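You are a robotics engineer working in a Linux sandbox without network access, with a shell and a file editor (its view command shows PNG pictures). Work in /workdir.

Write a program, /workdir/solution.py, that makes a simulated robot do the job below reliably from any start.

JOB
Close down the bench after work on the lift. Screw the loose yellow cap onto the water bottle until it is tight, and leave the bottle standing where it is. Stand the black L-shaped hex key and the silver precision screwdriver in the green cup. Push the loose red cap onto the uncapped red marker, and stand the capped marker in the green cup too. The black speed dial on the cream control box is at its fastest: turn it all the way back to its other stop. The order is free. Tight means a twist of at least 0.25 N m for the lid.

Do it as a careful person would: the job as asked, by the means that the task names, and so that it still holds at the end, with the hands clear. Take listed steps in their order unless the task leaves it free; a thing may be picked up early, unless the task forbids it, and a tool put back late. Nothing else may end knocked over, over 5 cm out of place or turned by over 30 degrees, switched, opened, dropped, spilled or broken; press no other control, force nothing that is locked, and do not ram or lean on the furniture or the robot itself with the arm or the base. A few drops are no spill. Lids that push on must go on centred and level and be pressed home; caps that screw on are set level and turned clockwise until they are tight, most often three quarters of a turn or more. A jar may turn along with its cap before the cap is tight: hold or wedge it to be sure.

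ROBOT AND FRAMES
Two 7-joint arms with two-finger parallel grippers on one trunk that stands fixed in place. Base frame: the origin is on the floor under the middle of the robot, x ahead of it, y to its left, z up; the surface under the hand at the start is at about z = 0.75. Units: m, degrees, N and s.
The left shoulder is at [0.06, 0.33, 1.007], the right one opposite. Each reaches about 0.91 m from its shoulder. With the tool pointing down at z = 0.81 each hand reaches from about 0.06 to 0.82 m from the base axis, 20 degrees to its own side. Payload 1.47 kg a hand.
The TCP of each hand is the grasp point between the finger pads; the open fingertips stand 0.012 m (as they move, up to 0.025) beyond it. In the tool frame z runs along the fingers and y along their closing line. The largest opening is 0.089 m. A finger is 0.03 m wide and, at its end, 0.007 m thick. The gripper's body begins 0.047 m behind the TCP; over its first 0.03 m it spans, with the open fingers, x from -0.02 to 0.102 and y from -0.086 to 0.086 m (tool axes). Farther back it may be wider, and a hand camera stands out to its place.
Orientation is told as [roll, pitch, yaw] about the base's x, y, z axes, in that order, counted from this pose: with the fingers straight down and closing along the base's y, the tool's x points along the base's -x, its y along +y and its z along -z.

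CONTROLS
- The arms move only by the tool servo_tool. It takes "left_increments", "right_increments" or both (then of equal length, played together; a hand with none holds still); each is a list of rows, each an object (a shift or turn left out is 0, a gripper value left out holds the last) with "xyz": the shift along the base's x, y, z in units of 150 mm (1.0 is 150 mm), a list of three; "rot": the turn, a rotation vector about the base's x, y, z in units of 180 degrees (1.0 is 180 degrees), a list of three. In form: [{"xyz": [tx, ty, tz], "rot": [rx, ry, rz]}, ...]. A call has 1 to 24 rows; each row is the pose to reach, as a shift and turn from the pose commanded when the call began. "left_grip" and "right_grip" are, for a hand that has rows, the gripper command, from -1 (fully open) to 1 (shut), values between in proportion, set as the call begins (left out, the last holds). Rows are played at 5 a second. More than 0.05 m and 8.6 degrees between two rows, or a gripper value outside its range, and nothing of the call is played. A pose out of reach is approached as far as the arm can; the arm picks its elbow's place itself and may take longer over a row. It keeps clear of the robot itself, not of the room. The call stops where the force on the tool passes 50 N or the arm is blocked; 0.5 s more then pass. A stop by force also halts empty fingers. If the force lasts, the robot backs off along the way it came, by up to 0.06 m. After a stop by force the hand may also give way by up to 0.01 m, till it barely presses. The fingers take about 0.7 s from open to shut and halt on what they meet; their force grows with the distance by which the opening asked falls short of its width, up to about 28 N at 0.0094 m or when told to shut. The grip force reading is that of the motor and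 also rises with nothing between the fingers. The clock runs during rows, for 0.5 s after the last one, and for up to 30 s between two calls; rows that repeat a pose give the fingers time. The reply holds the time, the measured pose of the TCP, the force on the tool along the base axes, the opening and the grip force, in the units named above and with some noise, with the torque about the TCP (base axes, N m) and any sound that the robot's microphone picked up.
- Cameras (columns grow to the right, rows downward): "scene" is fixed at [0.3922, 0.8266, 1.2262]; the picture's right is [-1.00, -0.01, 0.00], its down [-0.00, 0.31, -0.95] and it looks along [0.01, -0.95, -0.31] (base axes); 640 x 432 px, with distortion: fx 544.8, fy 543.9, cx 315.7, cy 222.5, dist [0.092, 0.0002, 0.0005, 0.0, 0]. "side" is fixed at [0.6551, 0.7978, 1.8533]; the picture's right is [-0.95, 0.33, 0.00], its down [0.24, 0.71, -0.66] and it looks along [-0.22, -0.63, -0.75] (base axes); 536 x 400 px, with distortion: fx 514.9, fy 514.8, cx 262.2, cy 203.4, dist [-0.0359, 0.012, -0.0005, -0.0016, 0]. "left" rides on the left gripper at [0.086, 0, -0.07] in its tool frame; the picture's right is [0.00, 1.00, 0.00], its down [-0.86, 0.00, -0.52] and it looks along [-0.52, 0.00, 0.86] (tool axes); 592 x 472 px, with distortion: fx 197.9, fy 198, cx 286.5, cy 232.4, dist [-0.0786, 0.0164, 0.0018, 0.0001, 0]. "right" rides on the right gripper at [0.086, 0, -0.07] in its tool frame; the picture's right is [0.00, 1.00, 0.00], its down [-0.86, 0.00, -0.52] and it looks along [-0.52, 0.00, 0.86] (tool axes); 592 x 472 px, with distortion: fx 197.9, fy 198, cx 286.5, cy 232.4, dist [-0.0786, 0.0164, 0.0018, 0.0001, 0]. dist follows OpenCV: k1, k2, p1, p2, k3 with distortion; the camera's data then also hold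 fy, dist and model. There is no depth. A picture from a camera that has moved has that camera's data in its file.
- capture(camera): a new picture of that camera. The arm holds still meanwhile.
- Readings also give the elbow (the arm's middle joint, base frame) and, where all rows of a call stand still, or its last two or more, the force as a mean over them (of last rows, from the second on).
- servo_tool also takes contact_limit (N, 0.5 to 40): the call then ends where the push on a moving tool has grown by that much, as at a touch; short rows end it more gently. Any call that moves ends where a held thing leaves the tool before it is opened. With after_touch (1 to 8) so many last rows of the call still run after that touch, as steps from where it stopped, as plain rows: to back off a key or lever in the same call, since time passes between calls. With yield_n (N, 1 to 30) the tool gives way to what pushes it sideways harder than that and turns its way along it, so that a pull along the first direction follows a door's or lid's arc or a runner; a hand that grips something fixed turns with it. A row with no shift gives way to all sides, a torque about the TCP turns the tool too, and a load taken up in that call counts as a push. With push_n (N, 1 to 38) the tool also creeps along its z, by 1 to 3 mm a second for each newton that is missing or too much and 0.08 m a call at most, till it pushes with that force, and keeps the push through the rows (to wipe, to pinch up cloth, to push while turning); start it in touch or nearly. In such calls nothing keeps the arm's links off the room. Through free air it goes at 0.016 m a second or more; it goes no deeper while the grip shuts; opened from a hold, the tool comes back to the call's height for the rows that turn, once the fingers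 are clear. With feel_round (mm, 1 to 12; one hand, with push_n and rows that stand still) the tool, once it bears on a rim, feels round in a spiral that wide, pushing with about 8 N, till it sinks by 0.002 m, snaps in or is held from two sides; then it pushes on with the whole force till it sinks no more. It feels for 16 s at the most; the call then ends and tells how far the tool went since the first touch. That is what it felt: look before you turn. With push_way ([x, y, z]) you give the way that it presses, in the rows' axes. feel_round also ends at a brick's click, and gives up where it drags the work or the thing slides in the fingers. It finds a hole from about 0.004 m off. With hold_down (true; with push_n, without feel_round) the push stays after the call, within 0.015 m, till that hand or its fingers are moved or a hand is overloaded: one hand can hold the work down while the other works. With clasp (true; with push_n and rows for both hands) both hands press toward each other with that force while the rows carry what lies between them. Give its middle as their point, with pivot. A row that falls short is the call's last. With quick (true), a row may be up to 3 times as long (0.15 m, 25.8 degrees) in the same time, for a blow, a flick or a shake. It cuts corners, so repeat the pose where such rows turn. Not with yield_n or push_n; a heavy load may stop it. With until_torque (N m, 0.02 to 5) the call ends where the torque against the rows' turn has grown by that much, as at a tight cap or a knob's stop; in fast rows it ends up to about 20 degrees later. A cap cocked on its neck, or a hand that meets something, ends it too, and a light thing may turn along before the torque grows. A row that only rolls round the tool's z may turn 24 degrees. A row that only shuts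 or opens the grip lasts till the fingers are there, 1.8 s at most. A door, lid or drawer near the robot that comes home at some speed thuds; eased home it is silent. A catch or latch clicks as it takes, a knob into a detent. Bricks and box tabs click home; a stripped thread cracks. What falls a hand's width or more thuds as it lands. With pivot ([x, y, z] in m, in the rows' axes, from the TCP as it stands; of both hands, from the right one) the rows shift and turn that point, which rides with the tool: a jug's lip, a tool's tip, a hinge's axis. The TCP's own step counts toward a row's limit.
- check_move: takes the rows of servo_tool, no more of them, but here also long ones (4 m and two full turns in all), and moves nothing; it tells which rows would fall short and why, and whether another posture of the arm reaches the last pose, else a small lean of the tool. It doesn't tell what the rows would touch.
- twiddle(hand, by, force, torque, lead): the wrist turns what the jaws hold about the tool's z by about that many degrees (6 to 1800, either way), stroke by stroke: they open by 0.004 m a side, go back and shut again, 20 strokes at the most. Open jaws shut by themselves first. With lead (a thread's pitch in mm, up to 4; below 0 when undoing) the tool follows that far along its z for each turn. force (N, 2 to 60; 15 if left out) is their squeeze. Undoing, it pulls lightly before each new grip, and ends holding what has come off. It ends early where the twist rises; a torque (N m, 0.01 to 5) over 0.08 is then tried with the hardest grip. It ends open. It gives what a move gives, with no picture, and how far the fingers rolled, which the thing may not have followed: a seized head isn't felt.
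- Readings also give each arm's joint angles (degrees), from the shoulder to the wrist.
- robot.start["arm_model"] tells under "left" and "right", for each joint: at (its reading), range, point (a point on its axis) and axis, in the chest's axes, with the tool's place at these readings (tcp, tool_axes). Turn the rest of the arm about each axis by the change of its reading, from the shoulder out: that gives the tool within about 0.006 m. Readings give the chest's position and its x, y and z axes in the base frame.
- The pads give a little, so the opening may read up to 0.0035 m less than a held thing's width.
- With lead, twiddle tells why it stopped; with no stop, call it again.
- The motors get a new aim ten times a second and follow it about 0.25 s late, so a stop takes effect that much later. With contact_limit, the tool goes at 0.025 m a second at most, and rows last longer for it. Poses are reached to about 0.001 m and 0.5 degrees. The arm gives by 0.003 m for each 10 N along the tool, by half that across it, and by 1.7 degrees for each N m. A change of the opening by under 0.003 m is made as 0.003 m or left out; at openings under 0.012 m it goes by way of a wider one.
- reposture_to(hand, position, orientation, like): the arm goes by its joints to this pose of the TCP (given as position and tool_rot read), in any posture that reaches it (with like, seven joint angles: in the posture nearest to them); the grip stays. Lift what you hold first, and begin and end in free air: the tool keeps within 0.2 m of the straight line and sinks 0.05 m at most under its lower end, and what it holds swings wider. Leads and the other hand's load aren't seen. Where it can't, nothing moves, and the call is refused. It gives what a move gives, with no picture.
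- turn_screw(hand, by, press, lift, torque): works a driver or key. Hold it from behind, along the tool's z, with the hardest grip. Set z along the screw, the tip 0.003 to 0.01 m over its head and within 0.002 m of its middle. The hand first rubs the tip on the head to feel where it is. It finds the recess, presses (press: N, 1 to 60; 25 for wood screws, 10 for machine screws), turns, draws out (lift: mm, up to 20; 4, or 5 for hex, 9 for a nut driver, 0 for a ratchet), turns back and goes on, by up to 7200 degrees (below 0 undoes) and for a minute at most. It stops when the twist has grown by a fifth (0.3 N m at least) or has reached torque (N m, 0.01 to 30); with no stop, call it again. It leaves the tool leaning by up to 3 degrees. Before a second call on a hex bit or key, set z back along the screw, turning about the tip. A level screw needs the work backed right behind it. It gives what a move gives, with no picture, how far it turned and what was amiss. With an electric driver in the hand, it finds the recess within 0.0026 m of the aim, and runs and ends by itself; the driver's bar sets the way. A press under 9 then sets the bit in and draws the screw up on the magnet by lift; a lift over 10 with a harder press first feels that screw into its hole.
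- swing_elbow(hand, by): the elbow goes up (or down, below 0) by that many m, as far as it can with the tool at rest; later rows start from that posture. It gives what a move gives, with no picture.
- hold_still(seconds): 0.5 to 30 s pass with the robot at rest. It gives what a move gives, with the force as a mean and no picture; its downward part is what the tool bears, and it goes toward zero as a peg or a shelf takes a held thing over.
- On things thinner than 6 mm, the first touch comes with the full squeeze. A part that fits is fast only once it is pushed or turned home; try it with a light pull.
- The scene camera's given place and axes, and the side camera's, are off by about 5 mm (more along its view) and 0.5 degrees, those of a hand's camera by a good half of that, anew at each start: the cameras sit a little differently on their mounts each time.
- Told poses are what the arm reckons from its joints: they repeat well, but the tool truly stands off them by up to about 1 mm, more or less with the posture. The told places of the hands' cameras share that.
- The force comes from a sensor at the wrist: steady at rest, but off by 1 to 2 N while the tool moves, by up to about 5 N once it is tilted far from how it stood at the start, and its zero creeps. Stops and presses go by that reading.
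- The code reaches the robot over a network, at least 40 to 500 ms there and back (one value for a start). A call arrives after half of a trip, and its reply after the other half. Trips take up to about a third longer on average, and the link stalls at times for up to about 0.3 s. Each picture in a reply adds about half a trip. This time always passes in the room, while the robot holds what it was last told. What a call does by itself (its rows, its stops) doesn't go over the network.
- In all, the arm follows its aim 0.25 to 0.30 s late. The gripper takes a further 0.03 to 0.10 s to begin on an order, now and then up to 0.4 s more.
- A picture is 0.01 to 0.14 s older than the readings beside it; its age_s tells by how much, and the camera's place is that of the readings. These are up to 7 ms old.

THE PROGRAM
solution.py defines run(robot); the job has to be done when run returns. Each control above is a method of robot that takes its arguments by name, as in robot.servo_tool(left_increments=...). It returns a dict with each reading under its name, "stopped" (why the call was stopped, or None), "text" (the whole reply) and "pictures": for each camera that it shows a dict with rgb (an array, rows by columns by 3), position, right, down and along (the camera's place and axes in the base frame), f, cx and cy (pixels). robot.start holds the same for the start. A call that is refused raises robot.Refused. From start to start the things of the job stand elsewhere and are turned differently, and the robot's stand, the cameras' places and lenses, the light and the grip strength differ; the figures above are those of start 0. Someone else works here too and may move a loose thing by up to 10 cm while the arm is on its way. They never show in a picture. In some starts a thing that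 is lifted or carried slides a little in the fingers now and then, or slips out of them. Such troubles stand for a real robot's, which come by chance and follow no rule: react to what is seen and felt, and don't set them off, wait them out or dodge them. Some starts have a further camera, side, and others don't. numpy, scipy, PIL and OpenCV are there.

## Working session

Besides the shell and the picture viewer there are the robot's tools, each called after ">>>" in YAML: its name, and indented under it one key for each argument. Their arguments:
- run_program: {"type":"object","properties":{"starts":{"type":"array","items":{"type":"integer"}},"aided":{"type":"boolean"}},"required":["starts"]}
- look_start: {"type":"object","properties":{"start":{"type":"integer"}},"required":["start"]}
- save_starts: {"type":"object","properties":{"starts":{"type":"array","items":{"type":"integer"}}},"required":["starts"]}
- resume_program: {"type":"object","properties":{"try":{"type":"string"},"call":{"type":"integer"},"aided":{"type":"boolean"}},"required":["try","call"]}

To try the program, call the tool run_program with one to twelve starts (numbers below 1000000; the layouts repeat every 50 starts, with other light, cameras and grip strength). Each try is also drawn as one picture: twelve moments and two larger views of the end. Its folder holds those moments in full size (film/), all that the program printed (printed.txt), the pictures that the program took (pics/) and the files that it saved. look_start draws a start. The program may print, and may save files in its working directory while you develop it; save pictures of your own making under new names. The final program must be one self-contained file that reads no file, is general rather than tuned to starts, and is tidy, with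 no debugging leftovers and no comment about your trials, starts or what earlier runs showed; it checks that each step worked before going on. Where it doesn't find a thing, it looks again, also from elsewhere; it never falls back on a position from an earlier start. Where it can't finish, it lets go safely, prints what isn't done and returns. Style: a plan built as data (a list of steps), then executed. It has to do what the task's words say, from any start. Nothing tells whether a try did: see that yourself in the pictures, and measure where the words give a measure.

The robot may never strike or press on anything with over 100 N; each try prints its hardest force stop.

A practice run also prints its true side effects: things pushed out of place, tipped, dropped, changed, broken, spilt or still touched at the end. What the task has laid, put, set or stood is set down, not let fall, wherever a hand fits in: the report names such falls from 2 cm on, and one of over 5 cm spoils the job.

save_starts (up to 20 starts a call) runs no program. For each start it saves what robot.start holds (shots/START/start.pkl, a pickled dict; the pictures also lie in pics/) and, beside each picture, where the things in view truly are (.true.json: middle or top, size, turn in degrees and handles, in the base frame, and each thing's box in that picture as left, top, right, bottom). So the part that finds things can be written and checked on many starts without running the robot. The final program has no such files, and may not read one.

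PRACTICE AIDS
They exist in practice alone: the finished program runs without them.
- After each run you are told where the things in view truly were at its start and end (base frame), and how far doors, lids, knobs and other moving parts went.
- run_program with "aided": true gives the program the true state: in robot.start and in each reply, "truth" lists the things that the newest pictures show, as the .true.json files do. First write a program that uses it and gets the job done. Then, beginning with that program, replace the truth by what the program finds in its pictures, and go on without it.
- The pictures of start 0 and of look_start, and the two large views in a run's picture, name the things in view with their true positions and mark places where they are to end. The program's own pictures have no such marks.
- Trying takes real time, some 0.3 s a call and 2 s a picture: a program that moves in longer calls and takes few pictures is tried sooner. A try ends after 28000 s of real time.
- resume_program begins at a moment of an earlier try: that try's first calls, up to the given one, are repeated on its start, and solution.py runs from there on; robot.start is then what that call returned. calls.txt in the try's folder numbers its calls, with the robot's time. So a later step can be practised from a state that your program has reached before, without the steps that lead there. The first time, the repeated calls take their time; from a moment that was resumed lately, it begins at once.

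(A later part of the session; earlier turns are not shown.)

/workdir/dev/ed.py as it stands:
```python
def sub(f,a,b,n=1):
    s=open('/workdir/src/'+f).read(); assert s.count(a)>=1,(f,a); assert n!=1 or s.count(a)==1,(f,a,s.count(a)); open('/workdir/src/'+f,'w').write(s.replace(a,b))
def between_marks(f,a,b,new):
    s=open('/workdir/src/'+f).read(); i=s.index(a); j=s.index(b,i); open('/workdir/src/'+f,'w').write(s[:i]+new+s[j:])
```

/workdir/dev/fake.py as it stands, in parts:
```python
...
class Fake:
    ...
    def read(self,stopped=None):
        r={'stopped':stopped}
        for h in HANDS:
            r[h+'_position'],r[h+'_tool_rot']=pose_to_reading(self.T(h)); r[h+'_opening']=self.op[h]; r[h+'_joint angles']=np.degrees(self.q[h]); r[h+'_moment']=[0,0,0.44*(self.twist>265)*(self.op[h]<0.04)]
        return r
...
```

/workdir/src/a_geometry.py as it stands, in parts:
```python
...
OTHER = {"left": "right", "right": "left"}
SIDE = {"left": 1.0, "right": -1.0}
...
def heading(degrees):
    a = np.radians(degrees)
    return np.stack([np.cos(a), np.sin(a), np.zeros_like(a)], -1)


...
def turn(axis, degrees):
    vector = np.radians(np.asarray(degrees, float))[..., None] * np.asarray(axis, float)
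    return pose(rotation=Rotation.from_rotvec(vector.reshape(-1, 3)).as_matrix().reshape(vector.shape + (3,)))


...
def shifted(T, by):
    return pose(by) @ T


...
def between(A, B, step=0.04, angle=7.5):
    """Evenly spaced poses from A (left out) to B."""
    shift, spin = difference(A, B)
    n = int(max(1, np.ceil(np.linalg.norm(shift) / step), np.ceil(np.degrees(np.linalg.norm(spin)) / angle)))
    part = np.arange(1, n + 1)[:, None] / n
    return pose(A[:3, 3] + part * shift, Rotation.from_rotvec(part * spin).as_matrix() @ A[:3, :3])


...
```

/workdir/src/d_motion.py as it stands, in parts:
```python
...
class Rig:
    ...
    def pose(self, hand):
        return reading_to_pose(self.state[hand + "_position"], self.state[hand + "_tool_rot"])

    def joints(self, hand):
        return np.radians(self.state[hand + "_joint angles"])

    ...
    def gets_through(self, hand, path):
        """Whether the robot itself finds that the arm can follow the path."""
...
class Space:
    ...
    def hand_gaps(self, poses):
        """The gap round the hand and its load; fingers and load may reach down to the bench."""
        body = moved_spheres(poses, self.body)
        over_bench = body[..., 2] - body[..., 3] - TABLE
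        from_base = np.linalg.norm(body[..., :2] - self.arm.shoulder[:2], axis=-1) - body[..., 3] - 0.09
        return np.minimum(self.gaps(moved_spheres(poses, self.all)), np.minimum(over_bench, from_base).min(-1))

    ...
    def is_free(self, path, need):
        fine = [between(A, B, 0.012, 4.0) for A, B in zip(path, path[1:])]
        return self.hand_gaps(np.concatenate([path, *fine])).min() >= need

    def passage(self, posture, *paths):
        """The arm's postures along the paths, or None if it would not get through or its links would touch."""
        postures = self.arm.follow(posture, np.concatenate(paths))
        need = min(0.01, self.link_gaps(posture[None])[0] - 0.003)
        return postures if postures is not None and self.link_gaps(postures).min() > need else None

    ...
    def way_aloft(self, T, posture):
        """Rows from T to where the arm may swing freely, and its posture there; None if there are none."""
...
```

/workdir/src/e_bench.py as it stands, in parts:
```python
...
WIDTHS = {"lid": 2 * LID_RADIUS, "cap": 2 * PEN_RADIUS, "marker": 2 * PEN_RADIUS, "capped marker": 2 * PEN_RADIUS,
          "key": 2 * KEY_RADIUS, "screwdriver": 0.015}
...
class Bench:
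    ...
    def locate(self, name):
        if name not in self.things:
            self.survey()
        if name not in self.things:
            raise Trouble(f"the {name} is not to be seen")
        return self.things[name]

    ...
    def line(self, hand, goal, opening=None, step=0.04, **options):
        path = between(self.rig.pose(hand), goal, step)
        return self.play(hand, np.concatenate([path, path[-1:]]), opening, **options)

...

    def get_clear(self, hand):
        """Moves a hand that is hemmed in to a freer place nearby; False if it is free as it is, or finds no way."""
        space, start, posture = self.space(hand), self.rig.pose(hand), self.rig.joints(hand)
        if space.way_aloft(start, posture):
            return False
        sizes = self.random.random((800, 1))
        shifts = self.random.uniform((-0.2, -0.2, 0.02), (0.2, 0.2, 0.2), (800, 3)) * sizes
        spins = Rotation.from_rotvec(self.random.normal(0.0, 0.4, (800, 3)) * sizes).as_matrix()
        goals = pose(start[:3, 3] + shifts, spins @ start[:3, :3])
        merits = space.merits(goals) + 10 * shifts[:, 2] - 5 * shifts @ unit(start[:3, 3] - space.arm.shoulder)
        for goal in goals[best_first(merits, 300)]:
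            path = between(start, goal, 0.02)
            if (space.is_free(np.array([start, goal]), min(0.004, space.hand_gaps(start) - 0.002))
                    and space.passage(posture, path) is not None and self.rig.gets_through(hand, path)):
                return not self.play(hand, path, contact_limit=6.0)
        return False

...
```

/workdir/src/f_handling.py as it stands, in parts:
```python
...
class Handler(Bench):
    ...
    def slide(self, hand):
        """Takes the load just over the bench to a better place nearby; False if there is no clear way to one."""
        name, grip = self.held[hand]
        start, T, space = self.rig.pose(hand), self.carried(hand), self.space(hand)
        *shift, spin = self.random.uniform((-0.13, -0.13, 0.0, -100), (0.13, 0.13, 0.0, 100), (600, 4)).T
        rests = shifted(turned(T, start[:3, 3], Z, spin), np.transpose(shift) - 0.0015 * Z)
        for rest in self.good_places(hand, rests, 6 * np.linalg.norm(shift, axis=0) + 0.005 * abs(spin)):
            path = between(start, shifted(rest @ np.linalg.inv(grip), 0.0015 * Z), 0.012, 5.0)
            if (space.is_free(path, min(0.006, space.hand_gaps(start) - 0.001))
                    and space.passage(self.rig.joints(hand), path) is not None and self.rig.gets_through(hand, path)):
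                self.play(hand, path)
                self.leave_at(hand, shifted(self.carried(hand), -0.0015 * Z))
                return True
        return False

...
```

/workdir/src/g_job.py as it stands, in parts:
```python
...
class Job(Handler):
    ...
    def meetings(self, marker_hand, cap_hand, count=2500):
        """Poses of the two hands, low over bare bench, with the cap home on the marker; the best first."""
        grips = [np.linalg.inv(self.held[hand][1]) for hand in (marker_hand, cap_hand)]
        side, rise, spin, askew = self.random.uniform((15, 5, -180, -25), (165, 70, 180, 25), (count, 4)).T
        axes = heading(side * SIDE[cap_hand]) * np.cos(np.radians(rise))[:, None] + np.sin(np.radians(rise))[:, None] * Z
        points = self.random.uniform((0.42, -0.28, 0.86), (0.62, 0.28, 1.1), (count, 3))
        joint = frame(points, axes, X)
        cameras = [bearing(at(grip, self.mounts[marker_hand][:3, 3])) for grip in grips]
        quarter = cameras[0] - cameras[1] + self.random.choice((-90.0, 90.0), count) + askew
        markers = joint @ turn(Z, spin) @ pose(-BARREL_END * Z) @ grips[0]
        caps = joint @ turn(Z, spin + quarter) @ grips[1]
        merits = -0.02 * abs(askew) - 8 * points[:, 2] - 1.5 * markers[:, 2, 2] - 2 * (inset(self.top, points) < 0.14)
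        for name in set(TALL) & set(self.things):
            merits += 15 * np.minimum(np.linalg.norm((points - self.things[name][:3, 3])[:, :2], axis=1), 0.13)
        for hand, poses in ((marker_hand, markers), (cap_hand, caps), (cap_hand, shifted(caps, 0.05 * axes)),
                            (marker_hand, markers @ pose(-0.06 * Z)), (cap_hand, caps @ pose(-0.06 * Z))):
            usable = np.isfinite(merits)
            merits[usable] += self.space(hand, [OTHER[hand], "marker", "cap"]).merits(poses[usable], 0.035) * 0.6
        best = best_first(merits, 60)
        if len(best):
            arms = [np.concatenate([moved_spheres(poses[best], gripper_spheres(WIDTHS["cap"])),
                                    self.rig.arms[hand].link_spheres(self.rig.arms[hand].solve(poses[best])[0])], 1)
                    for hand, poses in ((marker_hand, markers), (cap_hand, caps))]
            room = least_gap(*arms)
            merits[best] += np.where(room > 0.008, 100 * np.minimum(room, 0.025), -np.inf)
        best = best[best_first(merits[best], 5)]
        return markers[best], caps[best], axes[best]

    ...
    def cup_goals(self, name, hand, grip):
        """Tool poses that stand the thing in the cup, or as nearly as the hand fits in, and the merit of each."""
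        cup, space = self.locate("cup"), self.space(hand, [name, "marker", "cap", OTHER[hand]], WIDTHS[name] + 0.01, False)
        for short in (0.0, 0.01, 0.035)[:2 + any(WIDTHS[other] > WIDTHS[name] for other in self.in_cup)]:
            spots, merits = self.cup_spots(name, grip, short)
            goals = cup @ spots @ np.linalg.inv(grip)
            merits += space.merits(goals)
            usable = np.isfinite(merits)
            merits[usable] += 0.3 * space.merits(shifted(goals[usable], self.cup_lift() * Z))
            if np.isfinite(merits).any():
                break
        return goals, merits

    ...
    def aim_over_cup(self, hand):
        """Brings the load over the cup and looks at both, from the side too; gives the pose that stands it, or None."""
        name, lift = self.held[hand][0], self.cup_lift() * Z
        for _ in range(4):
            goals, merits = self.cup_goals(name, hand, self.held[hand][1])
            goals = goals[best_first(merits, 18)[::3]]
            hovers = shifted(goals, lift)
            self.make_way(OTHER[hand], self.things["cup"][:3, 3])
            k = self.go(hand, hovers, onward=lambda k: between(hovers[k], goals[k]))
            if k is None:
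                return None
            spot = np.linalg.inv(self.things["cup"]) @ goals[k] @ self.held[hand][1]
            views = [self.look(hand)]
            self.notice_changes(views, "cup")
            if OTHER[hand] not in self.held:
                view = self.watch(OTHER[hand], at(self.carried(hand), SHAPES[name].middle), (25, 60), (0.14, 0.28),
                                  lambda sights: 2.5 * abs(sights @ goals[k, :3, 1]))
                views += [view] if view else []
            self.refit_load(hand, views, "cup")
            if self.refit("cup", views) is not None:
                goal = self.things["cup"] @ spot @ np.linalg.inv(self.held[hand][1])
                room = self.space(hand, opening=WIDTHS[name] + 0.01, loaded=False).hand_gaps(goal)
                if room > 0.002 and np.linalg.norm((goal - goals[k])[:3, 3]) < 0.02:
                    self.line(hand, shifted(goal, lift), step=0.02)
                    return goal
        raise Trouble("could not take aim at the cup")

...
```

```bash
cd /workdir; cat > dev/e1.py <<'E'
exec(open('dev/ed.py').read())
sub('e_bench.py','''    def get_clear(self, hand):
        """Moves a hand that is hemmed in to a freer place nearby; False if it is free as it is, or finds no way."""
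        space, start, posture = self.space(hand), self.rig.pose(hand), self.rig.joints(hand)
        if space.way_aloft(start, posture):
            return False
''','''    def can_follow(self, hand, space, path):
        return space.passage(self.rig.joints(hand), path) is not None and self.rig.gets_through(hand, path)

    def get_clear(self, hand):
        """Moves a hand that is hemmed in to a freer place nearby; False if it is free as it is, or finds no way."""
        space, start = self.space(hand), self.rig.pose(hand)
        aloft = space.way_aloft(start, self.rig.joints(hand))
        if aloft and self.rig.gets_through(hand, aloft[0]):
            return False
''')
sub('e_bench.py','''                    and space.passage(posture, path) is not None and self.rig.gets_through(hand, path)):
                return not self.play''','''                    and self.can_follow(hand, space, path)):
                return not self.play''')
sub('f_handling.py','''            if (space.is_free(path, min(0.006, space.hand_gaps(start) - 0.001))
                    and space.passage(self.rig.joints(hand), path) is not None and self.rig.gets_through(hand, path)):
''','''            if space.is_free(path, min(0.006, space.hand_gaps(start) - 0.001)) and self.can_follow(hand, space, path):
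''')
sub('g_job.py','''                room = self.space(hand, opening=WIDTHS[name] + 0.01, loaded=False).hand_gaps(goal)
                if room > 0.002 and np.linalg.norm((goal - goals[k])[:3, 3]) < 0.02:
                    self.line(hand, shifted(goal, lift), step=0.02)
                    return goal
''','''                space, hover = self.space(hand, opening=WIDTHS[name] + 0.01, loaded=False), shifted(goal, lift)
                path = np.array([*between(self.rig.pose(hand), hover, 0.02), *between(hover, goal, 0.02)])
                if (space.hand_gaps(goal) > 0.002 and np.linalg.norm((goal - goals[k])[:3, 3]) < 0.02
                        and self.can_follow(hand, space, path)):
                    self.line(hand, hover, step=0.02)
                    return goal
''')
sub('g_job.py','''        cup, space = self.locate("cup"), self.space(hand, [name, "marker", "cap", OTHER[hand]], WIDTHS[name] + 0.01, False)
''','''        cup = self.locate("cup")
        space = self.space(hand, [name, "marker", "cap", OTHER[hand]], WIDTHS[name] + 0.01, loaded=False)
''')
sub('g_job.py','''        axes = heading(side * SIDE[cap_hand]) * np.cos(np.radians(rise))[:, None] + np.sin(np.radians(rise))[:, None] * Z
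''','''        axes = (turn(Z, side * SIDE[cap_hand]) @ turn(Y, -rise))[:, :3, 0]
''')
E
python dev/e1.py; sed -n 276,298p src/g_job.py; cat src/b_shapes.py; awk 'length>120{print FILENAME": "FNR}' src/*.py
```

```text
        return paths[best], merits[best], rolls[best]

    def read_dial(self, hand):
        """Looks at the box from where the hand is; False if it is not where it was or the dial can't be read."""
        last, view = self.things["box"], self.look(hand)
        box = self.refit("box", [view])
        angle = None if box is None else dial_angle(box, view)
        self.dial = self.dial if angle is None else angle
        return angle is not None and np.linalg.norm((box - last)[:3, 3]) < 0.012

    def turn_dial(self):
        for _ in range(4):
            last = self.locate("box")
            hand, (paths, _, rolls) = max(((hand, self.dial_strokes(hand)) for hand in HANDS),
                                          key=lambda choice: max(choice[1][1], default=-np.inf))
            self.make_way(OTHER[hand], last[:3, 3])
            k = self.go(hand, shifted(paths[:, 0], 0.04 * Z), 0.03,
                        lambda k: np.array([*paths[k], shifted(paths[k, -1], 0.04 * Z)]))
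            if k is None:
                break
            planned = self.dial
            if not self.read_dial(hand) or abs(self.dial - planned) > 10:
                continue


# ---------------------------------------------------------------- what the things look like

@dataclass
class Part:
    """A convex piece of a thing: its colour cue, the points of its outline and spheres that fill it."""
    cue: str
    outline: np.ndarray
    spheres: np.ndarray


def drum(cue, low, high, radius, top_radius=None, place=np.eye(4), hollow=False):
    top_radius = radius if top_radius is None else top_radius
    circle = heading(np.arange(0.0, 360.0, 15.0 if radius < 0.02 else 7.5))
    rings = np.linspace((low, radius), (high, top_radius), 2 + int((high - low) / 0.005))
    wall = circle * rings[:, None, 1:] + Z * rings[:, None, :1]
    if hollow:
        spheres = np.pad(wall.reshape(-1, 3), ((0, 0), (0, 1)))
    elif radius < 0.01:
        inset = np.minimum(rings[:, 1] * 0.8, (high - low) / 2)
        spheres = np.pad(np.stack([np.clip(rings[:, 0], low + inset, high - inset), rings[:, 1]], 1), ((0, 0), (2, 0)))
    else:
        spheres = np.pad(np.concatenate([wall[:, ::2] * (k, k, 1) for k in (0.3, 0.65, 1.0)], 1).reshape(-1, 3),
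                         ((0, 0), (0, 1)))
    return Part(cue, apply(place, wall[[0, -1]].reshape(-1, 3)), moved_spheres(place, spheres))


def block(cue, xs, ys, zs):
    lattice = [np.linspace(a, b, 2 + int((b - a) / 0.007)) for a, b in (xs, ys, zs)]
    return Part(cue, np.array(list(itertools.product(xs, ys, zs))), np.array(list(itertools.product(*lattice, [0.0]))))


@dataclass
class Shape:
    """A thing in its own frame, z along its axis.

    Parts without a cue are solid but are not compared; where a clear or glossy part is, the picture tells nothing.
    """
    parts: list
    rests: list                 # the poses in which it can rest on the bench at the origin
    least_match: float = 0.5
    least_first_match: float = 0.0      # where it was not known to be
    round: bool = True
    telltale: object = None     # the pieces of it without which it is something else

    def __post_init__(self):
        self.outline = np.concatenate([part.outline for part in self.parts])
        self.spheres = np.concatenate([part.spheres for part in self.parts])
        self.middle = (self.outline.min(0) + self.outline.max(0)) / 2
        self.cues = sorted({part.cue for part in self.parts} - {"", "clear"})

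    def has_heading(self, T):
        return not self.round or bool(abs(T[2, 2]) < 0.9)


def lying(radius, side=Y):
    return frame((0, 0, TABLE + radius), X, side)


UPRIGHT = pose((0, 0, TABLE))
CUP_HEIGHT, CUP_FLOOR, CUP_FOOT, CUP_RIM = 0.1, 0.003, 0.027, 0.0365
BOTTLE_RADIUS, BOTTLE_HEIGHT = 0.032, 0.213
LID_RADIUS, LID_HEIGHT, LID_LOOSE, LID_TIGHT = 0.016, 0.013, 0.2065, 0.2035
PEN_RADIUS, NECK_RADIUS, BARREL_END, NECK_END, MARKER_LENGTH, CAP_LENGTH = 0.009, 0.006, 0.089, 0.108, 0.118, 0.046
CAP_END = BARREL_END + CAP_LENGTH
KEY_LENGTH, KEY_ARM, KEY_RADIUS = 0.0925, 0.0335, 0.0028
DRIVER_LENGTH, DRIVER_RADIUS = 0.166, 0.0083
PANEL, KEY_TOP, DIAL_TOP, DIAL_WIDTH, DIAL_SWING = 0.045, 0.0535, 0.065, 0.007, 35.0

BARREL = [drum("red", 0.0, 0.009, PEN_RADIUS), drum("pale", 0.009, 0.059, PEN_RADIUS),
          drum("red", 0.059, 0.064, PEN_RADIUS), drum("pale", 0.064, BARREL_END, PEN_RADIUS)]
NIB = [drum("red", BARREL_END, NECK_END, NECK_RADIUS), drum("red", NECK_END, MARKER_LENGTH, 0.0018)]
BOTTLE = [drum("", 0.0, 0.135, BOTTLE_RADIUS), drum("", 0.135, 0.196, BOTTLE_RADIUS, 0.013),
          drum("label", 0.02, 0.145, BOTTLE_RADIUS - 0.002)]
NECK = [drum("yellow", 0.1976, 0.2018, 0.0152), drum("clear", 0.2018, BOTTLE_HEIGHT, 0.0135)]
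LID = [drum("yellow", 0.0, 0.0105, 0.0157), drum("yellow", 0.0105, LID_HEIGHT, 0.0157, 0.0138)]
DRIVER = [drum("steel", 0.0, 0.005, 0.0045, 0.008), drum("steel", 0.005, 0.0555, DRIVER_RADIUS),
          drum("steel", 0.0555, 0.0645, 0.0077), drum("steel", 0.0645, 0.1215, 0.0075, 0.0062),
          drum("steel", 0.1215, 0.1385, 0.0055, 0.0022), drum("steel", 0.1385, DRIVER_LENGTH, 0.0011)]
STOP_BUTTON = pose((0.0598, 0, 0))

SHAPES = {
    "cup": Shape([drum("green", 0.0, CUP_HEIGHT, CUP_FOOT, CUP_RIM, hollow=True)], [UPRIGHT], 0.5),
    "bottle": Shape(BOTTLE + NECK, [UPRIGHT], 0.22),
    "neck": Shape(NECK, [UPRIGHT], 0.45),
    "closed bottle": Shape(BOTTLE + [drum("yellow", 0.198, LID_TIGHT + LID_HEIGHT, LID_RADIUS)], [UPRIGHT], 0.4),
    "box": Shape([block("", (-0.02, 0.103), (-0.028, 0.148), (0.0, PANEL)),
                  block("", (-0.001, 0.027), (0.113, 0.128), (PANEL, 0.056)),
                  block("", (0.023, 0.041), (0.033, 0.051), (PANEL, KEY_TOP)),
                  block("yellow", (-0.0063, 0.0117), (0.033, 0.051), (PANEL, KEY_TOP)),
                  block("blue", (-0.0063, 0.0117), (0.0666, 0.0846), (PANEL, KEY_TOP)),
                  block("green", (0.023, 0.041), (0.0666, 0.0846), (PANEL, KEY_TOP)),
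                  drum("yellow", PANEL - 0.0005, PANEL, 0.0225, place=STOP_BUTTON),
                  drum("red", PANEL, 0.065, 0.0075, place=STOP_BUTTON),
                  drum("red", 0.065, 0.075, 0.0175, 0.016, place=STOP_BUTTON),
                  drum("", 0.075, 0.082, 0.016, 0.01, place=STOP_BUTTON)], [UPRIGHT], 0.35, round=False),
    "lid": Shape(LID, [UPRIGHT, lying(LID_RADIUS)], least_first_match=0.72),
    "lid in hand": Shape(LID + [drum("clear", LID_HEIGHT - 0.0005, LID_HEIGHT, 0.0138)], []),
    "cap": Shape([drum("red", 0.0, CAP_LENGTH, PEN_RADIUS)], [UPRIGHT, lying(PEN_RADIUS)]),
    "marker": Shape(BARREL + NIB, [lying(PEN_RADIUS)], 0.42),
    "capped marker": Shape(BARREL + [drum("red", BARREL_END, CAP_END, PEN_RADIUS),
                                     drum("clear", CAP_END - 0.0005, CAP_END, PEN_RADIUS)], [lying(PEN_RADIUS)], 0.42),
    "key": Shape([drum("steel", 0.003, KEY_LENGTH, KEY_RADIUS),
                  drum("steel", 0.003, KEY_ARM, KEY_RADIUS, place=turn(Y, 90.0))],
                 [lying(KEY_RADIUS), lying(KEY_RADIUS, -Y)], 0.55, round=False,
                 telltale=Shape([drum("clear", -0.005, KEY_LENGTH, 0.007),
                                 drum("steel", 0.007, KEY_ARM, KEY_RADIUS, place=turn(Y, 90.0))], [])),
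    "screwdriver": Shape(DRIVER, [lying(0.0085)], 0.54,
                         telltale=Shape([drum("pale", 0.002, 0.0555, 0.0075), drum("pale", 0.0645, 0.1215, 0.007, 0.006),
                                         drum("pale", 0.1215, 0.1385, 0.0055, 0.0022)], [])),
}
src/b_shapes.py: 110
```

```bash
cd /workdir; W=200 dev/L 033_start68 "close_bottle" 45; cat src/c_vision.py
```

```text
 14  28 close_bottle
 14  28  take lid
 18  55  close_in right lid
 19  55  refit lid at [649,-200,756] err [-0.6,0.5,0.5] tilt 0/0
 22  60  refit lid at [650,-199,756] err [-0.3,0.7,0.5] tilt 0/0
 25  65  . r 1 rows {right_grip: 1.0} -> [649.8,-198.9,779.8] op 31.3 F [-0.2,-0.3,-0.3] M [0.03,-0.03,-0.01] 
 26  66  hold_bottle left
 33  89  neck at [559,-266,856] err [0.1,1.6,0.5] tilt 0/0
 35  94  neck at [560,-266,856] err [0.5,1.7,0.5] tilt 0/0
 38  102  . l 1 rows {left_grip: 1.0} -> [560.4,-259.5,873.3] op 60.5 F [1.5,3.4,1.3] M [0.13,0.01,-0.12] 
 38  102  seat_lid right
 42  106  neck at [559,-269,856] err [-0.1,-1.2,-0.5] tilt 0/0
 42  106  load lid match 0.91 at [561,-265,988] err [1.1,2,-2.4] tilt 3/2 grip [-2.7,-0.3,27.6] [-0.05,-0,-1]
 45  109  load lid match 0.76 at [562,-266,973] err [4.7,3.8,-4.8] tilt 3/4 grip [-6.6,-0.7,26.6] [0.01,0.01,-1]
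 48  110  load lid match 0.73 at [561,-268,974] err [6.2,5.3,-4.1] tilt 1/1 grip [-9.3,-1.7,26] [0,0.02,-1]
 50  115  . r 13 rows {cl: 3.0} -> [552.9,-275.2,985.1] op 31.3 F [-0.3,0.1,0.1] M [-0.02,-0.05,-0.01] ST8 the force  []
 50  115  sits False [0.9,0.1,209.1] tilt 0.1
 51  132  . r 1 rows {push_n: 8,push_way: [-0,-0,-1],feel_round: 4.0} -> [554.2,-275.6,984.3] op 31.3 F [0.9,-0.9,8.3] M [0,-0.19,-0.03] 
 53  132  load lid match 0.67 at [560,-270,966] err [6,4.5,-3.2] tilt 3/2 grip [-7.7,-1.7,25.1] [0.05,0.03,-1]
 53  132  sits False [1.4,-1.1,209.3] tilt 3.4
 56  135  neck at [559,-267,856] err [0.4,0.8,-0.5] tilt 0/0
 56  135  load lid match 0.74 at [555,-271,979] err [2.6,2.9,-3.6] tilt 4/2 grip [-5,-1,25.1] [0.07,0.03,-1]
 59  137  load lid match 0.71 at [561,-269,975] err [3.8,1.3,-1.4] tilt 2/3 grip [-4.1,-2.7,23.1] [0.03,0.02,-1]
 62  139  load lid match 0.70 at [558,-269,973] err [3.3,-0.1,-0.6] tilt 3/1 grip [-2.9,-2.5,22.5] [-0.01,0,-1]
 64  142  . r 13 rows {cl: 3.0} -> [556.4,-267.4,985.2] op 31.3 F [-0.6,-0.4,0.4] M [0,-0.06,-0.01] ST6 the force  []
 64  142  sits False [0.9,0.5,212.7] tilt 0.0
 65  150  . r 1 rows {push_n: 8,push_way: [-0,-0,-1],feel_round: 5.0} -> [559.7,-267.6,978.5] op 31.3 F [-1.6,-0.5,0] M [0,-0.16,0.01] ST1 it sank a  []
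 67  150  load lid match 0.78 at [561,-269,963] err [1.2,-0.6,-0.4] tilt 2/1 grip [-0.4,-1.9,22.4] [0.03,0,-1]
 67  150  sits True [2,-1.2,206.1] tilt 1.7
 71  153  lid on neck at [560,-267,963] err [0.2,0.7,0.4] tilt 0/0
 71  153  sits True [0.8,-0.1,206.9] tilt 0.1
 71  153  grip_lid right
 76  169  . r 1 rows {right_grip: 1.0} -> [559.2,-267.3,985.2] op 31.6 F [-0.4,0,-0.1] M [-0.01,-0.06,-0.02] 
 77  173  . r 20 rows {push_n: 6,until_torque: 0.2} -> [560.4,-267.6,983.6] op 31.6 F [-1.6,-0.8,5.6] M [-0.31,-0.06,0.02] 
 78  177  . r 20 rows {push_n: 6,until_torque: 0.2} -> [560.1,-267.1,982.6] op 31.6 F [0.4,-0.1,-0.2] M [0.04,-0.07,-0.33] ST14 the torq  []
 82  182  turned True 263 twist 0.40
 86  187 turn_dial
 92  201  refit box at [743,-4,804] err [0.7,-1.3,-0] head 5.9 dialyaw 70.0
 92  201  dial True -37.0
 96  212  . r 21 rows {until_torque: 0.3} -> [743.9,-0.8,832.4] op 10.8 F [1.9,-0.7,-0.8] M [0,-0.23,-0.31] None click []
100  215  refit box at [742,-4,804] err [0.3,-1.4,-0] head 5.8 dialyaw -0.0
100  215  dial True 34.0
100  215 stand_in_cup key
100  215  take key
106  240  close_in left key


# ---------------------------------------------------------------- pictures

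BENCH = (0.2, 0.92, -0.62, 0.62)        # the part of the bench that is searched: x from, to, y from, to
WITHIN_REACH = 0.9                      # from the base axis
WOOD = np.array([1.1, 1.0, 0.78])       # the hue of the bench top, to which each picture is balanced
GREY_CUES = ("pale", "label", "steel", "clutter")
NOISE = 0.6                             # of a cue in one pixel, allowing for the errors that neighbours share


def ramp(value, zero, one):
    return np.clip((value - zero) / (one - zero), 0.0, 1.0).astype(np.float32)


def through_lens(picture, points):
    """Pixels of points that are given in the camera's own axes."""
    depth = np.maximum(points[..., 2], 0.005)
    x, y = np.clip(points[..., 0] / depth, -3, 3), np.clip(points[..., 1] / depth, -3, 3)
    k1, k2, p1, p2, k3 = picture.get("dist", np.zeros(5))
    r2 = x * x + y * y
    radial = 1 + r2 * (k1 + r2 * (k2 + r2 * k3))
    u = x * radial + 2 * p1 * x * y + p2 * (r2 + 2 * x * x)
    v = y * radial + p1 * (r2 + 2 * y * y) + 2 * p2 * x * y
    fx, fy = picture["f"], picture.get("fy", picture["f"])
    return np.stack([fx * u + picture["cx"] - 0.5, fy * v + picture["cy"] - 0.5], -1)


def told_camera(picture):
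    return frame(picture["position"], picture["along"], picture["right"])


def sample(image, pixels):
    return ndimage.map_coordinates(image, [pixels[..., 1], pixels[..., 0]], order=1)


def paint(canvas, pixels, value):
    hull = cv2.convexHull(np.round(np.clip(pixels, -4000, 4000) * 16).astype(np.int32))
    cv2.fillConvexPoly(canvas, hull, value, shift=4)


def area_of(pixels):
    return cv2.contourArea(cv2.convexHull(pixels.astype(np.float32)))


# Edges of a finger's outline: from, to (x, y outward of the pad, z from the tip) and which way is outside.
FINGER_EDGES = np.array([[(0.009, 0.0007, 0), (-0.009, 0.0007, 0), (0, -1, 1)],
                         [(-0.0157, 0.0007, -0.006), (-0.0157, 0.0007, -0.028), (-1, -1, 0)],
                         [(0.016, 0.007, -0.004), (0.016, 0.007, -0.010), (0, 1, 0)],
                         [(0.016, 0.008, -0.021), (0.016, 0.008, -0.032), (0, 1, 0)],
                         [(0.014, 0.0037, 0), (0.014, 0.0057, 0), (0, 0, 1)]])


def find_mount(pictures, mount, opening):
    """Corrects a hand camera's place in the tool frame by where its pictures show the open fingers."""
    start, end, outward = np.swapaxes(FINGER_EDGES, 0, 1)
    edge = np.linspace(start, end, 8) + (0, opening / 2, fingertip(opening))
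    points, along, outward = (np.concatenate([a, a * (1, -1, 1)]).reshape(-1, 3)
                              for a in np.broadcast_arrays(edge, unit(end - start), outward))

    def pixels(shift, nudge=0.0):
        return through_lens(pictures[0], (points + nudge - mount[:3, 3] - shift[..., None, :]) @ mount[:3, :3])

    zero = np.zeros(3)
    normal = unit(pixels(zero, 1e-4 * along) - pixels(zero))[:, ::-1] * (1, -1)
    normal *= np.sign(np.sum(normal * (pixels(zero, 1e-4 * outward) - pixels(zero)), 1))[:, None]
    grey = np.max([picture["rgb"].mean(2) for picture in pictures], 0)
    shifts = np.array(list(itertools.product(np.arange(-0.01, 0.0101, 0.001), repeat=3)))
    tried = pixels(shifts)
    contrast = sample(np.sqrt(grey), tried + 1.5 * normal) - sample(np.sqrt(grey), tried - 1.5 * normal)
    shift = shifts[contrast.sum(1).argmax()]
    across = np.arange(-3, 3.01, 0.25)
    for _ in range(2):
        profile = sample(grey, pixels(shift)[:, None] + across[:, None] * normal[:, None])
        dark, light = profile[:, :3].mean(1, keepdims=True), profile[:, -3:].mean(1, keepdims=True)
        covered = np.clip((light - profile) / np.maximum(light - dark, 1), 0, 1).sum(1, keepdims=True)
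        found = pixels(shift) + (across[0] + 0.25 * (covered - 0.5)) * normal
        sharp = (light - dark)[:, 0] > 30
        shift = least_squares(lambda s: np.r_[np.sum((pixels(s) - found) * normal, 1) * sharp / 0.3, s / 0.004],
                              shift, loss="soft_l1", x_scale=1e-3).x
    return shifted(mount, shift)


def gripper_outlines(opening):
    """Convex pieces, in the tool frame, that cover what the hand hides from its own camera."""
    tip, half = fingertip(opening), opening / 2
    sections = [[(0.0, tip), (0.0085, tip), (0.0085, tip - 0.04), (0.0, tip - 0.04)],
                [(0.008, tip - 0.011), (0.0125, tip - 0.011), (0.0125, tip - 0.04), (0.008, tip - 0.04)],
                [(-0.003, tip - 0.04), (0.015, tip - 0.036), (0.043, tip - 0.06), (0.06 - half, -0.09),
                 (0.01 - half, -0.055)]]
    pieces = [np.array([(x, s * (half + y), z) for x in (-width, width) for y, z in section])
              for s in (-1, 1) for section, width in zip(sections, (0.016, 0.01, 0.0155))]
    return pieces + [np.array([(x, s * 0.053, z) for s in (-1, 1) for x, z in
                               ((-0.02, -0.046), (0.023, -0.046), (0.034, -0.08), (0.04, -0.11), (-0.02, -0.11))])]


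class View:
    """One picture with its camera's pose, its colour cues and the pixels in which they can be trusted."""

    def __init__(self, picture, camera, wood=WOOD, other_arm=()):
        self.picture, self.camera, self.inverse = picture, camera, np.linalg.inv(camera)
        self.rgb = picture["rgb"].astype(np.float32)
        self.unique, self.seen, self.backed = np.ones((3,) + self.rgb.shape[:2], np.uint8)
        self.wood, self.other_arm, self.maps = wood, other_arm, None

    def project(self, points):
        return through_lens(self.picture, points @ self.inverse[:3, :3].T + self.inverse[:3, 3])

    def depth(self, points):
        return (points - self.camera[:3, 3]) @ self.camera[:3, 2]

    def cover(self, pieces):
        mask = np.zeros_like(self.seen)
        for piece in pieces:
            if self.depth(piece).max() > 0.01:
                paint(mask, self.project(piece), 1)
        return mask

    def hiding(self, alike=(), before=(), behind=()):
        """A copy of this view that allows for pieces like the thing sought, before it or behind it.

        A colour counts even where it may be hidden, but its absence does not; what is behind spoils only grey cues.
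        """
        view = copy.copy(self)
        alike, before, behind = (1 - cv2.dilate(self.cover(pieces), np.ones((5, 5), np.uint8))
                                 for pieces in (alike, before, behind))
        view.unique, view.seen, view.backed = self.unique & alike, self.seen & alike & before, self.backed & behind
        return view

    def back_with(self, top):
        """Notes where the bench top, a convex outline, is the background: grey things stand out only there."""
        picture, (rows, columns) = self.picture, self.seen.shape
        pixels = np.stack(np.meshgrid(np.arange(2.0, columns, 4), np.arange(2.0, rows, 4)), -1)
        lens = np.array([[picture["f"], 0, picture["cx"]], [0, picture.get("fy", picture["f"]), picture["cy"]], Z])
        rays = cv2.undistortPoints(pixels.reshape(-1, 1, 2), lens, np.array(picture.get("dist", np.zeros(5)), float))
        rays = np.pad(rays[:, 0], ((0, 0), (0, 1)), constant_values=1.0) @ self.camera[:3, :3].T
        spots = self.camera[:3, 3] + rays * ((TABLE - self.camera[2, 3]) / np.minimum(rays[:, 2:], -1e-6))
        inside = np.maximum(inset(top, spots), -0.1).reshape(pixels.shape[:2])
        self.backed = (cv2.resize(inside, (columns, rows)) > 0.001).astype(np.uint8)

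    def trusted(self, cue):
        if cue in GREY_CUES:
            return (self.seen & self.backed).astype(np.float32)
        return (self.seen | self.unique & (self.cues()[cue] > 0.6) if cue else self.seen).astype(np.float32)

    def at_points(self, cue, points):
        """The cue, or with None the colour, where a grid of points is seen, and how far it is trusted there."""
        pixels = self.project(points).astype(np.float32)
        trusted = cv2.remap(self.trusted(cue), pixels, None, cv2.INTER_LINEAR) * (self.depth(points) > 0.02)
        return cv2.remap(self.cues()[cue] if cue else self.rgb, pixels, None, cv2.INTER_LINEAR), trusted

    def wood_colour(self):
        """The hue of the bench top in this picture, or the one given if little of the bench is seen."""
        colours, seen = self.at_points(None, level_grid((0.33, 0.8, -0.45, 0.5), TABLE, 0.008))
        r, g, b = colours[seen > 0.9].T + 1
        woody = (r > g) & (g > b) & (r < 1.35 * g) & (b > 0.5 * g) & (r > 1.15 * b) & (g > 50) & (r < 252)
        if woody.sum() > 150:
            return np.array([np.median(r[woody] / g[woody]), 1.0, np.median(b[woody] / g[woody])])
        return self.wood

    def cues(self):
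        """For each colour cue, how surely each pixel has it."""
        if self.maps is None:
            self.wood = self.wood_colour()
            r, g, b = np.moveaxis(self.rgb / (self.wood / WOOD).astype(np.float32), 2, 0)
            maps = {"red": ramp((r - g - abs(g - b)) / (r + 15), 0.08, 0.45),
                    "yellow": ramp((b + 8) / (np.minimum(r, g) + 8), 0.72, 0.48) * ramp(r / (g + 1), 0.85, 1.0),
                    "green": ramp((g - np.maximum(r, b)) / (g + 12), 0.04, 0.24),
                    "blue": ramp((b - r) / (b + 25), 0.15, 0.35) * ramp(b / (g + 1), 1.0, 1.15)}
            maps["yellow"] *= ramp(g / (r + 1), 0.5, 0.62)
            plain = 1 - np.max(list(maps.values()), 0)
            glare = ramp(self.rgb[..., 0], 244, 252)
            grey = ramp((b + 6) / (r + 6), 0.79, 0.91) * plain
            woody = np.minimum(plain, 1 - grey * (1 - glare)) * self.seen * (g > 45) + 1e-4
            light = (g + 1) / (cv2.blur(woody * (g + 1), (41, 41)) / cv2.blur(woody, (41, 41)))
            dark = np.maximum(ramp(light, 0.86, 0.52), ramp(g, 45, 25)) * plain
            maps["pale"] = grey * ramp(light, 0.45, 0.7) * (1 - glare * ramp(self.rgb[..., 2], 250, 238))
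            maps["label"] = np.maximum(maps["pale"], maps["green"])
            maps["steel"] = np.maximum(grey * (1 - glare), dark)
            maps["clutter"] = np.max([maps["steel"], maps["pale"], 1 - plain], 0)
            self.maps = maps
        return self.maps


def level_grid(region, height, step):
    x, y = np.meshgrid(np.arange(region[0], region[1], step), np.arange(region[2], region[3], step))
    return np.stack([x, y, np.full_like(x, height)], -1)


def inset(outline, points):
    """How far the points lie, seen from above, inside a convex counterclockwise outline."""
    inward = unit(np.roll(outline, -1, 0) - outline)[:, ::-1] * (-1, 1)
    return (points[..., :2] @ inward.T - np.sum(outline * inward, 1)).min(-1)


def pieces_of(name, T):
    return [apply(T, part.outline) for part in SHAPES[name].parts]


# ---------------------------------------------------------------- finding things

class Patch:
    """The bit of a view round a thing, in which drawings of the thing are compared with the cues."""
    FINE = 4

    def __init__(self, view, shape, T, blur):
        self.view, self.shape, self.blur = view, shape, blur
        points = apply(T, np.concatenate([part.outline for part in shape.parts if part.cue]))
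        pixels = view.project(points)
        self.step = int(np.sqrt(np.prod(np.minimum(np.ptp(pixels, axis=0), 400)) / 9000)) + 1
        margin = (3 * blur + 4) * self.step
        self.low = np.maximum(pixels.min(0) - margin, 0).astype(int)
        self.size = ((np.minimum(pixels.max(0) + margin, view.seen.shape[::-1]) - self.low) // self.step).astype(int)
        self.pixel = self.step * view.depth(points.mean(0)) / view.picture["f"]
        self.usable = self.size.min() > 6 and view.depth(points).min() > 0.015
        if self.usable:
            seen = np.array([self.cut(view.trusted(cue)) for cue in shape.cues])
< truncated lines 263-313 >
...that show most of the thing, and from nearest."""
    def worth(patch):
        return patch.share ** 2 / np.linalg.norm(patch.view.camera[:3, 3] - at(T, shape.middle))
    return [patch.view for patch in sorted(patches_of(shape, T, views, 0.9), key=worth, reverse=True)[:count]]


def match_of(shape, T, views, blur=0.9):
    """How well the views show the cues of the thing at this pose: 1 is perfect; a hidden cue tells nothing."""
    shares, overlaps = np.full(len(shape.cues), 1e-6), np.zeros(len(shape.cues))
    for patch in patches_of(shape, T, views, blur):
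        shares, overlaps = shares + patch.shares, overlaps + patch.shares * patch.overlaps(T)
    hidden = np.maximum(0.25 - shares, 0.0)
    return float(np.exp(np.log((overlaps + hidden * 0.6 * shape.least_match) / (shares + hidden) + 1e-3).mean()))


def is_there(shape, T, views, least):
    """Whether one of the views has the thing's place in plain sight, and its cues there."""
    return any(patch.shares.min() > 0.5 and patch.overlaps(T).min() > least
               for patch in patches_of(shape, T, views, 1.6))


def refine(shape, T, views, shifts, spins=(), about=None, blurs=(3.0, 1.6, 0.8)):
    """Fits a pose to the views. The shifts and spins (round about) are the errors that it is likely to have.

    Besides, each view may see the thing shifted by the error of its own camera.
    """
    about = shape.middle if about is None else about
    centre, lever = at(T, about), np.linalg.norm(shape.outline - about, axis=1).max()
    twists = block_diag(np.reshape(shifts, (-1, 3)), np.reshape(spins, (-1, 3)))
    count, amounts, seeing = len(twists), np.zeros(len(twists) + 3 * len(views)), []
    for k, view in enumerate(views):
        sight = centre - view.camera[:3, 3]
        axes, distance = frame(centre, sight, view.camera[:3, 0])[:3, :3].T, np.linalg.norm(sight)
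        pixel = distance / view.picture["f"]
        across, along = np.hypot(0.7 * pixel, 0.0005), np.hypot(2 * pixel * distance / lever, 0.002)
        effects = np.pad(twists, ((0, 3 * len(views)), (0, 0)))
        effects[count + 3 * k:count + 3 * k + 3, :3] = axes * [[across], [across], [along]]
        probes = block_diag(axes * [[1], [1], [distance / lever]], unit(np.reshape(spins, (-1, 3))) / lever)
        seeing.append((view, effects, probes))

    def moved(twist):
        return pose(centre + twist[:3], Rotation.from_rotvec(twist[3:]).as_matrix()) @ pose(-centre) @ T

    def judge(tried):
        misfit = np.concatenate([patch.misfit(moved(tried @ effects)) for patch, effects in patches]) / NOISE
        excused = slack.T @ misfit
        return misfit, misfit @ misfit - excused @ excuse @ excused + tried @ tried

    for blur in blurs:
        patches, slopes, slacks, in_pixels = [], [], [], []
        for view, effects, probes in seeing:
            twist = amounts @ effects
            patch = Patch(view, shape, moved(twist), blur)
            if patch.usable:
                patches.append((patch, effects))
                in_pixels.append(effects @ np.linalg.pinv(patch.pixel * probes))
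                changes = [patch.misfit(moved(twist + half)) - patch.misfit(moved(twist - half))
                           for half in 0.5 * patch.pixel * probes]
                slopes.append((in_pixels[-1] @ changes).T / NOISE)
                slacks.append(patch.slack(moved(twist)) / NOISE)
        if not patches:
            break
        slack = block_diag(*slacks)
        J = np.hstack([np.vstack(slopes), slack])
        excuse, solver = (np.linalg.inv(M.T @ M + np.eye(M.shape[1])) for M in (slack, J))
        (misfit, cost), stride = judge(amounts), 2 * blur
        for _ in range(7):
            step = -(solver @ (J.T @ misfit + np.pad(amounts, (0, slack.shape[1]))))[:len(amounts)]
            pixels = np.abs(step @ np.hstack(in_pixels)).max() + 1e-9
            tried = amounts + step * min(1.0, stride / pixels)
            new_misfit, new_cost = judge(tried)
            if new_cost < cost:
                amounts, misfit, cost = tried, new_misfit, new_cost
            else:
                stride = min(stride, pixels) / 3
            if min(stride, pixels) < 0.05 * blur:
                break
    return moved(amounts[:count] @ twists)


def guesses(shape, rest, views, region, top, count):
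    """Likely poses in the region, from plans of the cues that are searched with plans of the thing.

    They lie on the bench top within reach; steel keeps away from its ends, where dark things look like steel.
    """
    step = 0.0025
    centred = shifted(rest, -at(rest, shape.middle) * (1, 1, 0))
    half = int(np.linalg.norm(apply(centred, shape.outline)[:, :2], axis=1).max() / step) + 5
    poses = turn(Z, np.arange(0, 360, 7.5 if shape.has_heading(rest) else 360)) @ centred
    scores = 1.0
    for cue in shape.cues:
        outlines = [part.outline for part in shape.parts if part.cue == cue]
        grid = level_grid(region, apply(rest, np.concatenate(outlines))[:, 2].mean(), step)
        values, trusted = np.swapaxes([view.at_points(cue, grid) for view in views], 0, 1)
        plan = cv2.GaussianBlur((values * trusted).sum(0) / np.maximum(trusted.sum(0), 0.7), (0, 0), 0.8)
        layers = []
        for T in poses:
            inside = np.zeros((2 * half + 1,) * 2, np.uint8)
            for outline in outlines:
                paint(inside, apply(T, outline)[:, :2] / step + half, 1)
            around = cv2.dilate(inside, np.ones((9, 9), np.uint8)) - cv2.dilate(inside, np.ones((3, 3), np.uint8))
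            kernel = inside / inside.sum() - (1.8 if cue == "steel" else 1.0) * around / around.sum()
            layers.append(cv2.filter2D(plan, -1, kernel.astype(np.float32), borderType=cv2.BORDER_CONSTANT))
        scores = scores * np.maximum(layers, 0.0)
    room = np.minimum(*(inset(top, grid + side * 0.025 * ("steel" in shape.cues) * Y) for side in (-1, 1)))
    best, found = scores.max(0) * (room > -0.005) * (np.hypot(*grid.T[:2]).T < WITHIN_REACH), []
    while len(found) < count and best.max() > 0.03 ** len(shape.cues):
        row, column = np.unravel_index(best.argmax(), best.shape)
        found.append(shifted(poses[scores[:, row, column].argmax()], grid[row, column] * (1, 1, 0)))
        cv2.circle(best, (int(column), int(row)), 12, 0.0, -1)
    return found


def settle_on_bench(shape, T, views, known=False):
    """The resting pose near T that fits the views best, and its match. A known thing may have its telltale hidden."""
    views = best_views(shape, T, views)
    T = refine(shape, T, views, (0.02 * X, 0.02 * Y), [0.3 * Z] * shape.has_heading(T))
    match = match_of(shape, T, views)
    if shape.telltale and (not known or any(patch.share > 0.3 for patch in patches_of(shape.telltale, T, views, 0.9))):
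        match = np.sqrt(match * match_of(shape.telltale, T, views))
    return T, match


def end_for_end(shape, T):
    return turned(T, at(T, shape.spheres[:, :3].mean(0)), T[:3, 0] if abs(T[2, 2]) > 0.9 else Z, 180.0)


def search(name, views, top, earlier, region=BENCH, last=None):
    """The pose at which the thing rests on the bench top, or None. Its last pose and an upright one are favoured.

    What the earlier views show as well was there when the thing was not, and only resembles it. With no last pose,
    the thing has to be in sight in more than one view.
    """
    shape = SHAPES[name]
    fits = [] if last is None else [(*settle_on_bench(shape, last, views, known=True), 0.06)]
    for rest in shape.rests if not fits or fits[0][1] < 0.7 else []:
        starts = guesses(shape, rest, views, region, top, 8)
        starts.sort(key=lambda T: -match_of(shape, T, best_views(shape, T, views), 1.5))
        fits += [(*settle_on_bench(shape, T, views), 0.0) for T in starts[:4 - len(shape.rests)]]
    fits = [fit for fit in fits if fit[2] or not is_there(shape, fit[0], earlier, 0.45 * fit[1])]
    if last is None:
        fits = [fit for fit in fits if sum(patch.shares.min() for patch in patches_of(shape, fit[0], views, 0.9)) > 1.4]
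    T, match, _ = max(fits, key=lambda fit: fit[1] + fit[2] - 0.1 * shape.has_heading(fit[0]), default=(None, 0.0, 0.0))
    if match > 0.3 and shape.round and shape.has_heading(T):
        other, other_match = settle_on_bench(shape, end_for_end(shape, T), views)
        if other_match > match + 0.03 * (last is not None):
            T, match = other, other_match
    return T if match >= max(shape.least_match, shape.least_first_match * (last is None)) else None


def hollowness(view, T, height, radius):
    """How much darker the middle of a round thing's end is than its rim."""
    rings = heading(np.arange(0.0, 360.0, 10.0)) * radius * np.array([0.2, 0.45, 0.78, 0.84, 0.9])[:, None, None]
    light = sample(view.rgb[..., 0], view.project(apply(T, rings + height * Z)))
    return 1 - np.median(light[:2]) / (np.median(light[2:].max(0)) + 1)


def seen_aside(view, T, stretch, radius, aside):
    """How far toward aside the view shows a red stretch of a round thing from its axis; None if it is not plain."""
    across, shifts = np.arange(-0.018, 0.018, 0.0002), np.arange(-0.005, 0.005, 0.00005)
    grid = apply(T, np.linspace(*stretch, 8)[:, None] * Z)[:, None] + across[:, None] * aside
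    slope = ndimage.gaussian_filter1d(view.at_points("red", grid)[0].mean(0), 4.0, order=1)
    rise, fall = np.interp(shifts - radius, across, slope), -np.interp(shifts + radius, across, slope)
    best = (rise + fall).argmax()
    return shifts[best] if min(rise[best], fall[best]) > 0.02 else None


def disc(size):
    return cv2.getStructuringElement(cv2.MORPH_ELLIPSE, (size, size))


def cup_evidence(view, cup):
    """For each pixel, how much speaks for something thin and dark, something pale, and something red in the cup."""
    cues, wall = view.cues(), SHAPES["cup"].outline
    mouth, floor, middle = (view.cover([apply(cup, wall[(wall[:, 2] > 0) == at_rim] * (scale, scale, 1))])
                            for at_rim, scale in ((True, 0.94), (False, 1.12), (False, 0.68)))
    crease, outside = floor - middle, view.backed & 1 - view.cover([apply(cup, wall * (1.1, 1.1, 1))])
    if not (mouth.any() and floor.any()):
        return np.zeros((3,) + mouth.shape)
    r, g, b = np.moveaxis(np.log(cv2.GaussianBlur(view.rgb.astype(np.float32), (0, 0), 0.9) + 6), 2, 0)
    pale = ramp(r - np.median(r[mouth > 0]), 0.2, 0.6) * (1 - 0.7 * cues["green"])
    glare = cv2.dilate((pale > 0.5).astype(np.uint8), disc(3))
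    darker, greyer = (cv2.morphologyEx(layer, cv2.MORPH_BLACKHAT, disc(11))
                      for layer in (np.where(glare, np.median(g[floor > 0]), g), g - (r + b) / 2))
    dark = 2 * np.maximum(ramp(darker, 0.07, 0.2) * (1 - glare), ramp(greyer, 0.1, 0.25)) - 1
    busy = ramp(cv2.blur(cv2.morphologyEx(g, cv2.MORPH_GRADIENT, disc(3)), (5, 5)), 0.12, 0.3)
    pale = 2 * np.where(mouth, np.maximum(pale, busy * (0.5 - 0.25 * crease)), cues["clutter"]) - (1 - 0.8 * floor)
    not_red = 1 - cv2.dilate(cues["red"], np.ones((5, 5)))
    return view.seen * np.array([np.minimum(dark, 1 - 0.8 * crease) * mouth * not_red,
                                 pale * (mouth | outside) * not_red, 2 * cues["red"] - 1])


def explained(shape, poses, view, evidence):
    """For each pose of a thing in the cup, the sum of the evidence under its drawing, and the sum of its size."""
    parts = sorted((part for part in shape.parts if part.cue != "clear"),
                   key=lambda part: at(poses[0], part.outline.mean(0))[2])
    outlines = [view.project(apply(poses, part.outline[::3])) for part in parts]
    corners = np.concatenate(outlines, 1).reshape(-1, 2)
    (u, v), (right, bottom) = np.clip([corners.min(0), corners.max(0) + 2], 0, view.seen.shape[::-1]).astype(int)
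    layers, sums = evidence[:, v:bottom, u:right], []
    for pieces in zip(*outlines):
        canvas = np.zeros(layers.shape[1:], np.uint8)
        for part, piece in zip(parts, pieces):
            paint(canvas, piece - (u, v), 1 + (part.cue == "red"))
        under = np.concatenate([layers[0][canvas == 1], layers[1][canvas == 2]])
        sums.append((under.sum(), abs(under).sum()))
    return np.array(sums).T


def find_bench_top(views):
    """The convex outline of the bare wood that the views show."""
    grid = level_grid((0.1, 1.2, -1.0, 1.0), TABLE, 0.005)
    clutter, trusted = np.swapaxes([view.at_points("clutter", grid) for view in views], 0, 1)
    wood = (np.sum(np.where(clutter < 0.3, 1, -2) * (trusted > 0.9), 0) > 0).astype(np.uint8)
    labels, count = ndimage.label(cv2.morphologyEx(wood, cv2.MORPH_OPEN, np.ones((7, 7), np.uint8)))
    largest = labels == 1 + np.bincount(labels.ravel(), minlength=2)[1:].argmax()
    hull = cv2.convexHull(grid[largest][:, :2].astype(np.float32))
    return cv2.approxPolyDP(hull, 0.004, True)[:, 0].astype(float)


def find_clutter(views):
    """Points that fill whatever else stands on the bench: the places through which no view sees bare wood."""
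    grid = level_grid(BENCH, TABLE, 0.006)
    tops = np.full(grid.shape[:2], -1.0, np.float32)
    for height in np.arange(0.004, 0.22, 0.008):
        clutter, trusted = np.swapaxes([view.at_points("clutter", grid + height * Z) for view in views], 0, 1)
        solid = ((trusted > 0.9).sum(0) >= 3) & (np.where(trusted > 0.9, clutter, 1.0).min(0) > 0.45)
        tops[cv2.morphologyEx(solid.astype(np.uint8), cv2.MORPH_OPEN, np.ones((2, 2), np.uint8)) > 0] = height
    tops = cv2.dilate(tops, np.ones((3, 3), np.uint8))
    return np.concatenate([grid[tops >= height] + height * Z for height in np.arange(0.0035, 0.22, 0.008)])


def fence_of(top):
    """Points over the left and right ends of the bare bench top, beyond which anything may stand."""
    feet = np.concatenate([np.linspace(a, b, 2 + int(np.linalg.norm(b - a) / 0.012))
                           for a, b in zip(top, np.roll(top, -1, 0)) if abs(b - a)[0] > 0.5 * abs(b - a)[1]])
    feet = np.pad(feet[(abs(feet[:, 1]) > 0.5) & (feet[:, 0] < BENCH[1])], ((0, 0), (0, 1)))
    return np.concatenate([feet + (TABLE + height) * Z for height in np.arange(0.0, 0.25, 0.012)])


def dial_angle(box, view):
    """Where the dial's white pointer stands, in degrees from the middle of its swing."""
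    along, across = np.meshgrid(np.linspace(0.004, 0.011, 8), (-0.0027, -0.0005, 0.0005, 0.0027))
    strip = np.stack([along, across, np.full_like(along, DIAL_TOP)], -1).reshape(-1, 3)
    angles = np.arange(-50.0, 50.5, 1.0)
    nudges = np.pad(list(itertools.product(np.arange(-0.0012, 0.0013, 0.0003), repeat=2)), ((0, 0), (0, 1)))
    points = apply(box @ pose(nudges)[:, None] @ turn(Z, angles), strip)
    light = sample(view.rgb.mean(2) * view.seen, view.project(points)).reshape(points.shape[:2] + along.shape)
    contrast = (light[:, :, 1:3].mean(2) - light[:, :, ::3].max(2)).mean(-1)
    contrast = (contrast * np.exp(-np.sum(nudges ** 2, 1) / 0.003 ** 2)[:, None]).max(0)
    return angles[contrast.argmax()] if contrast.max() > 12 else None
```

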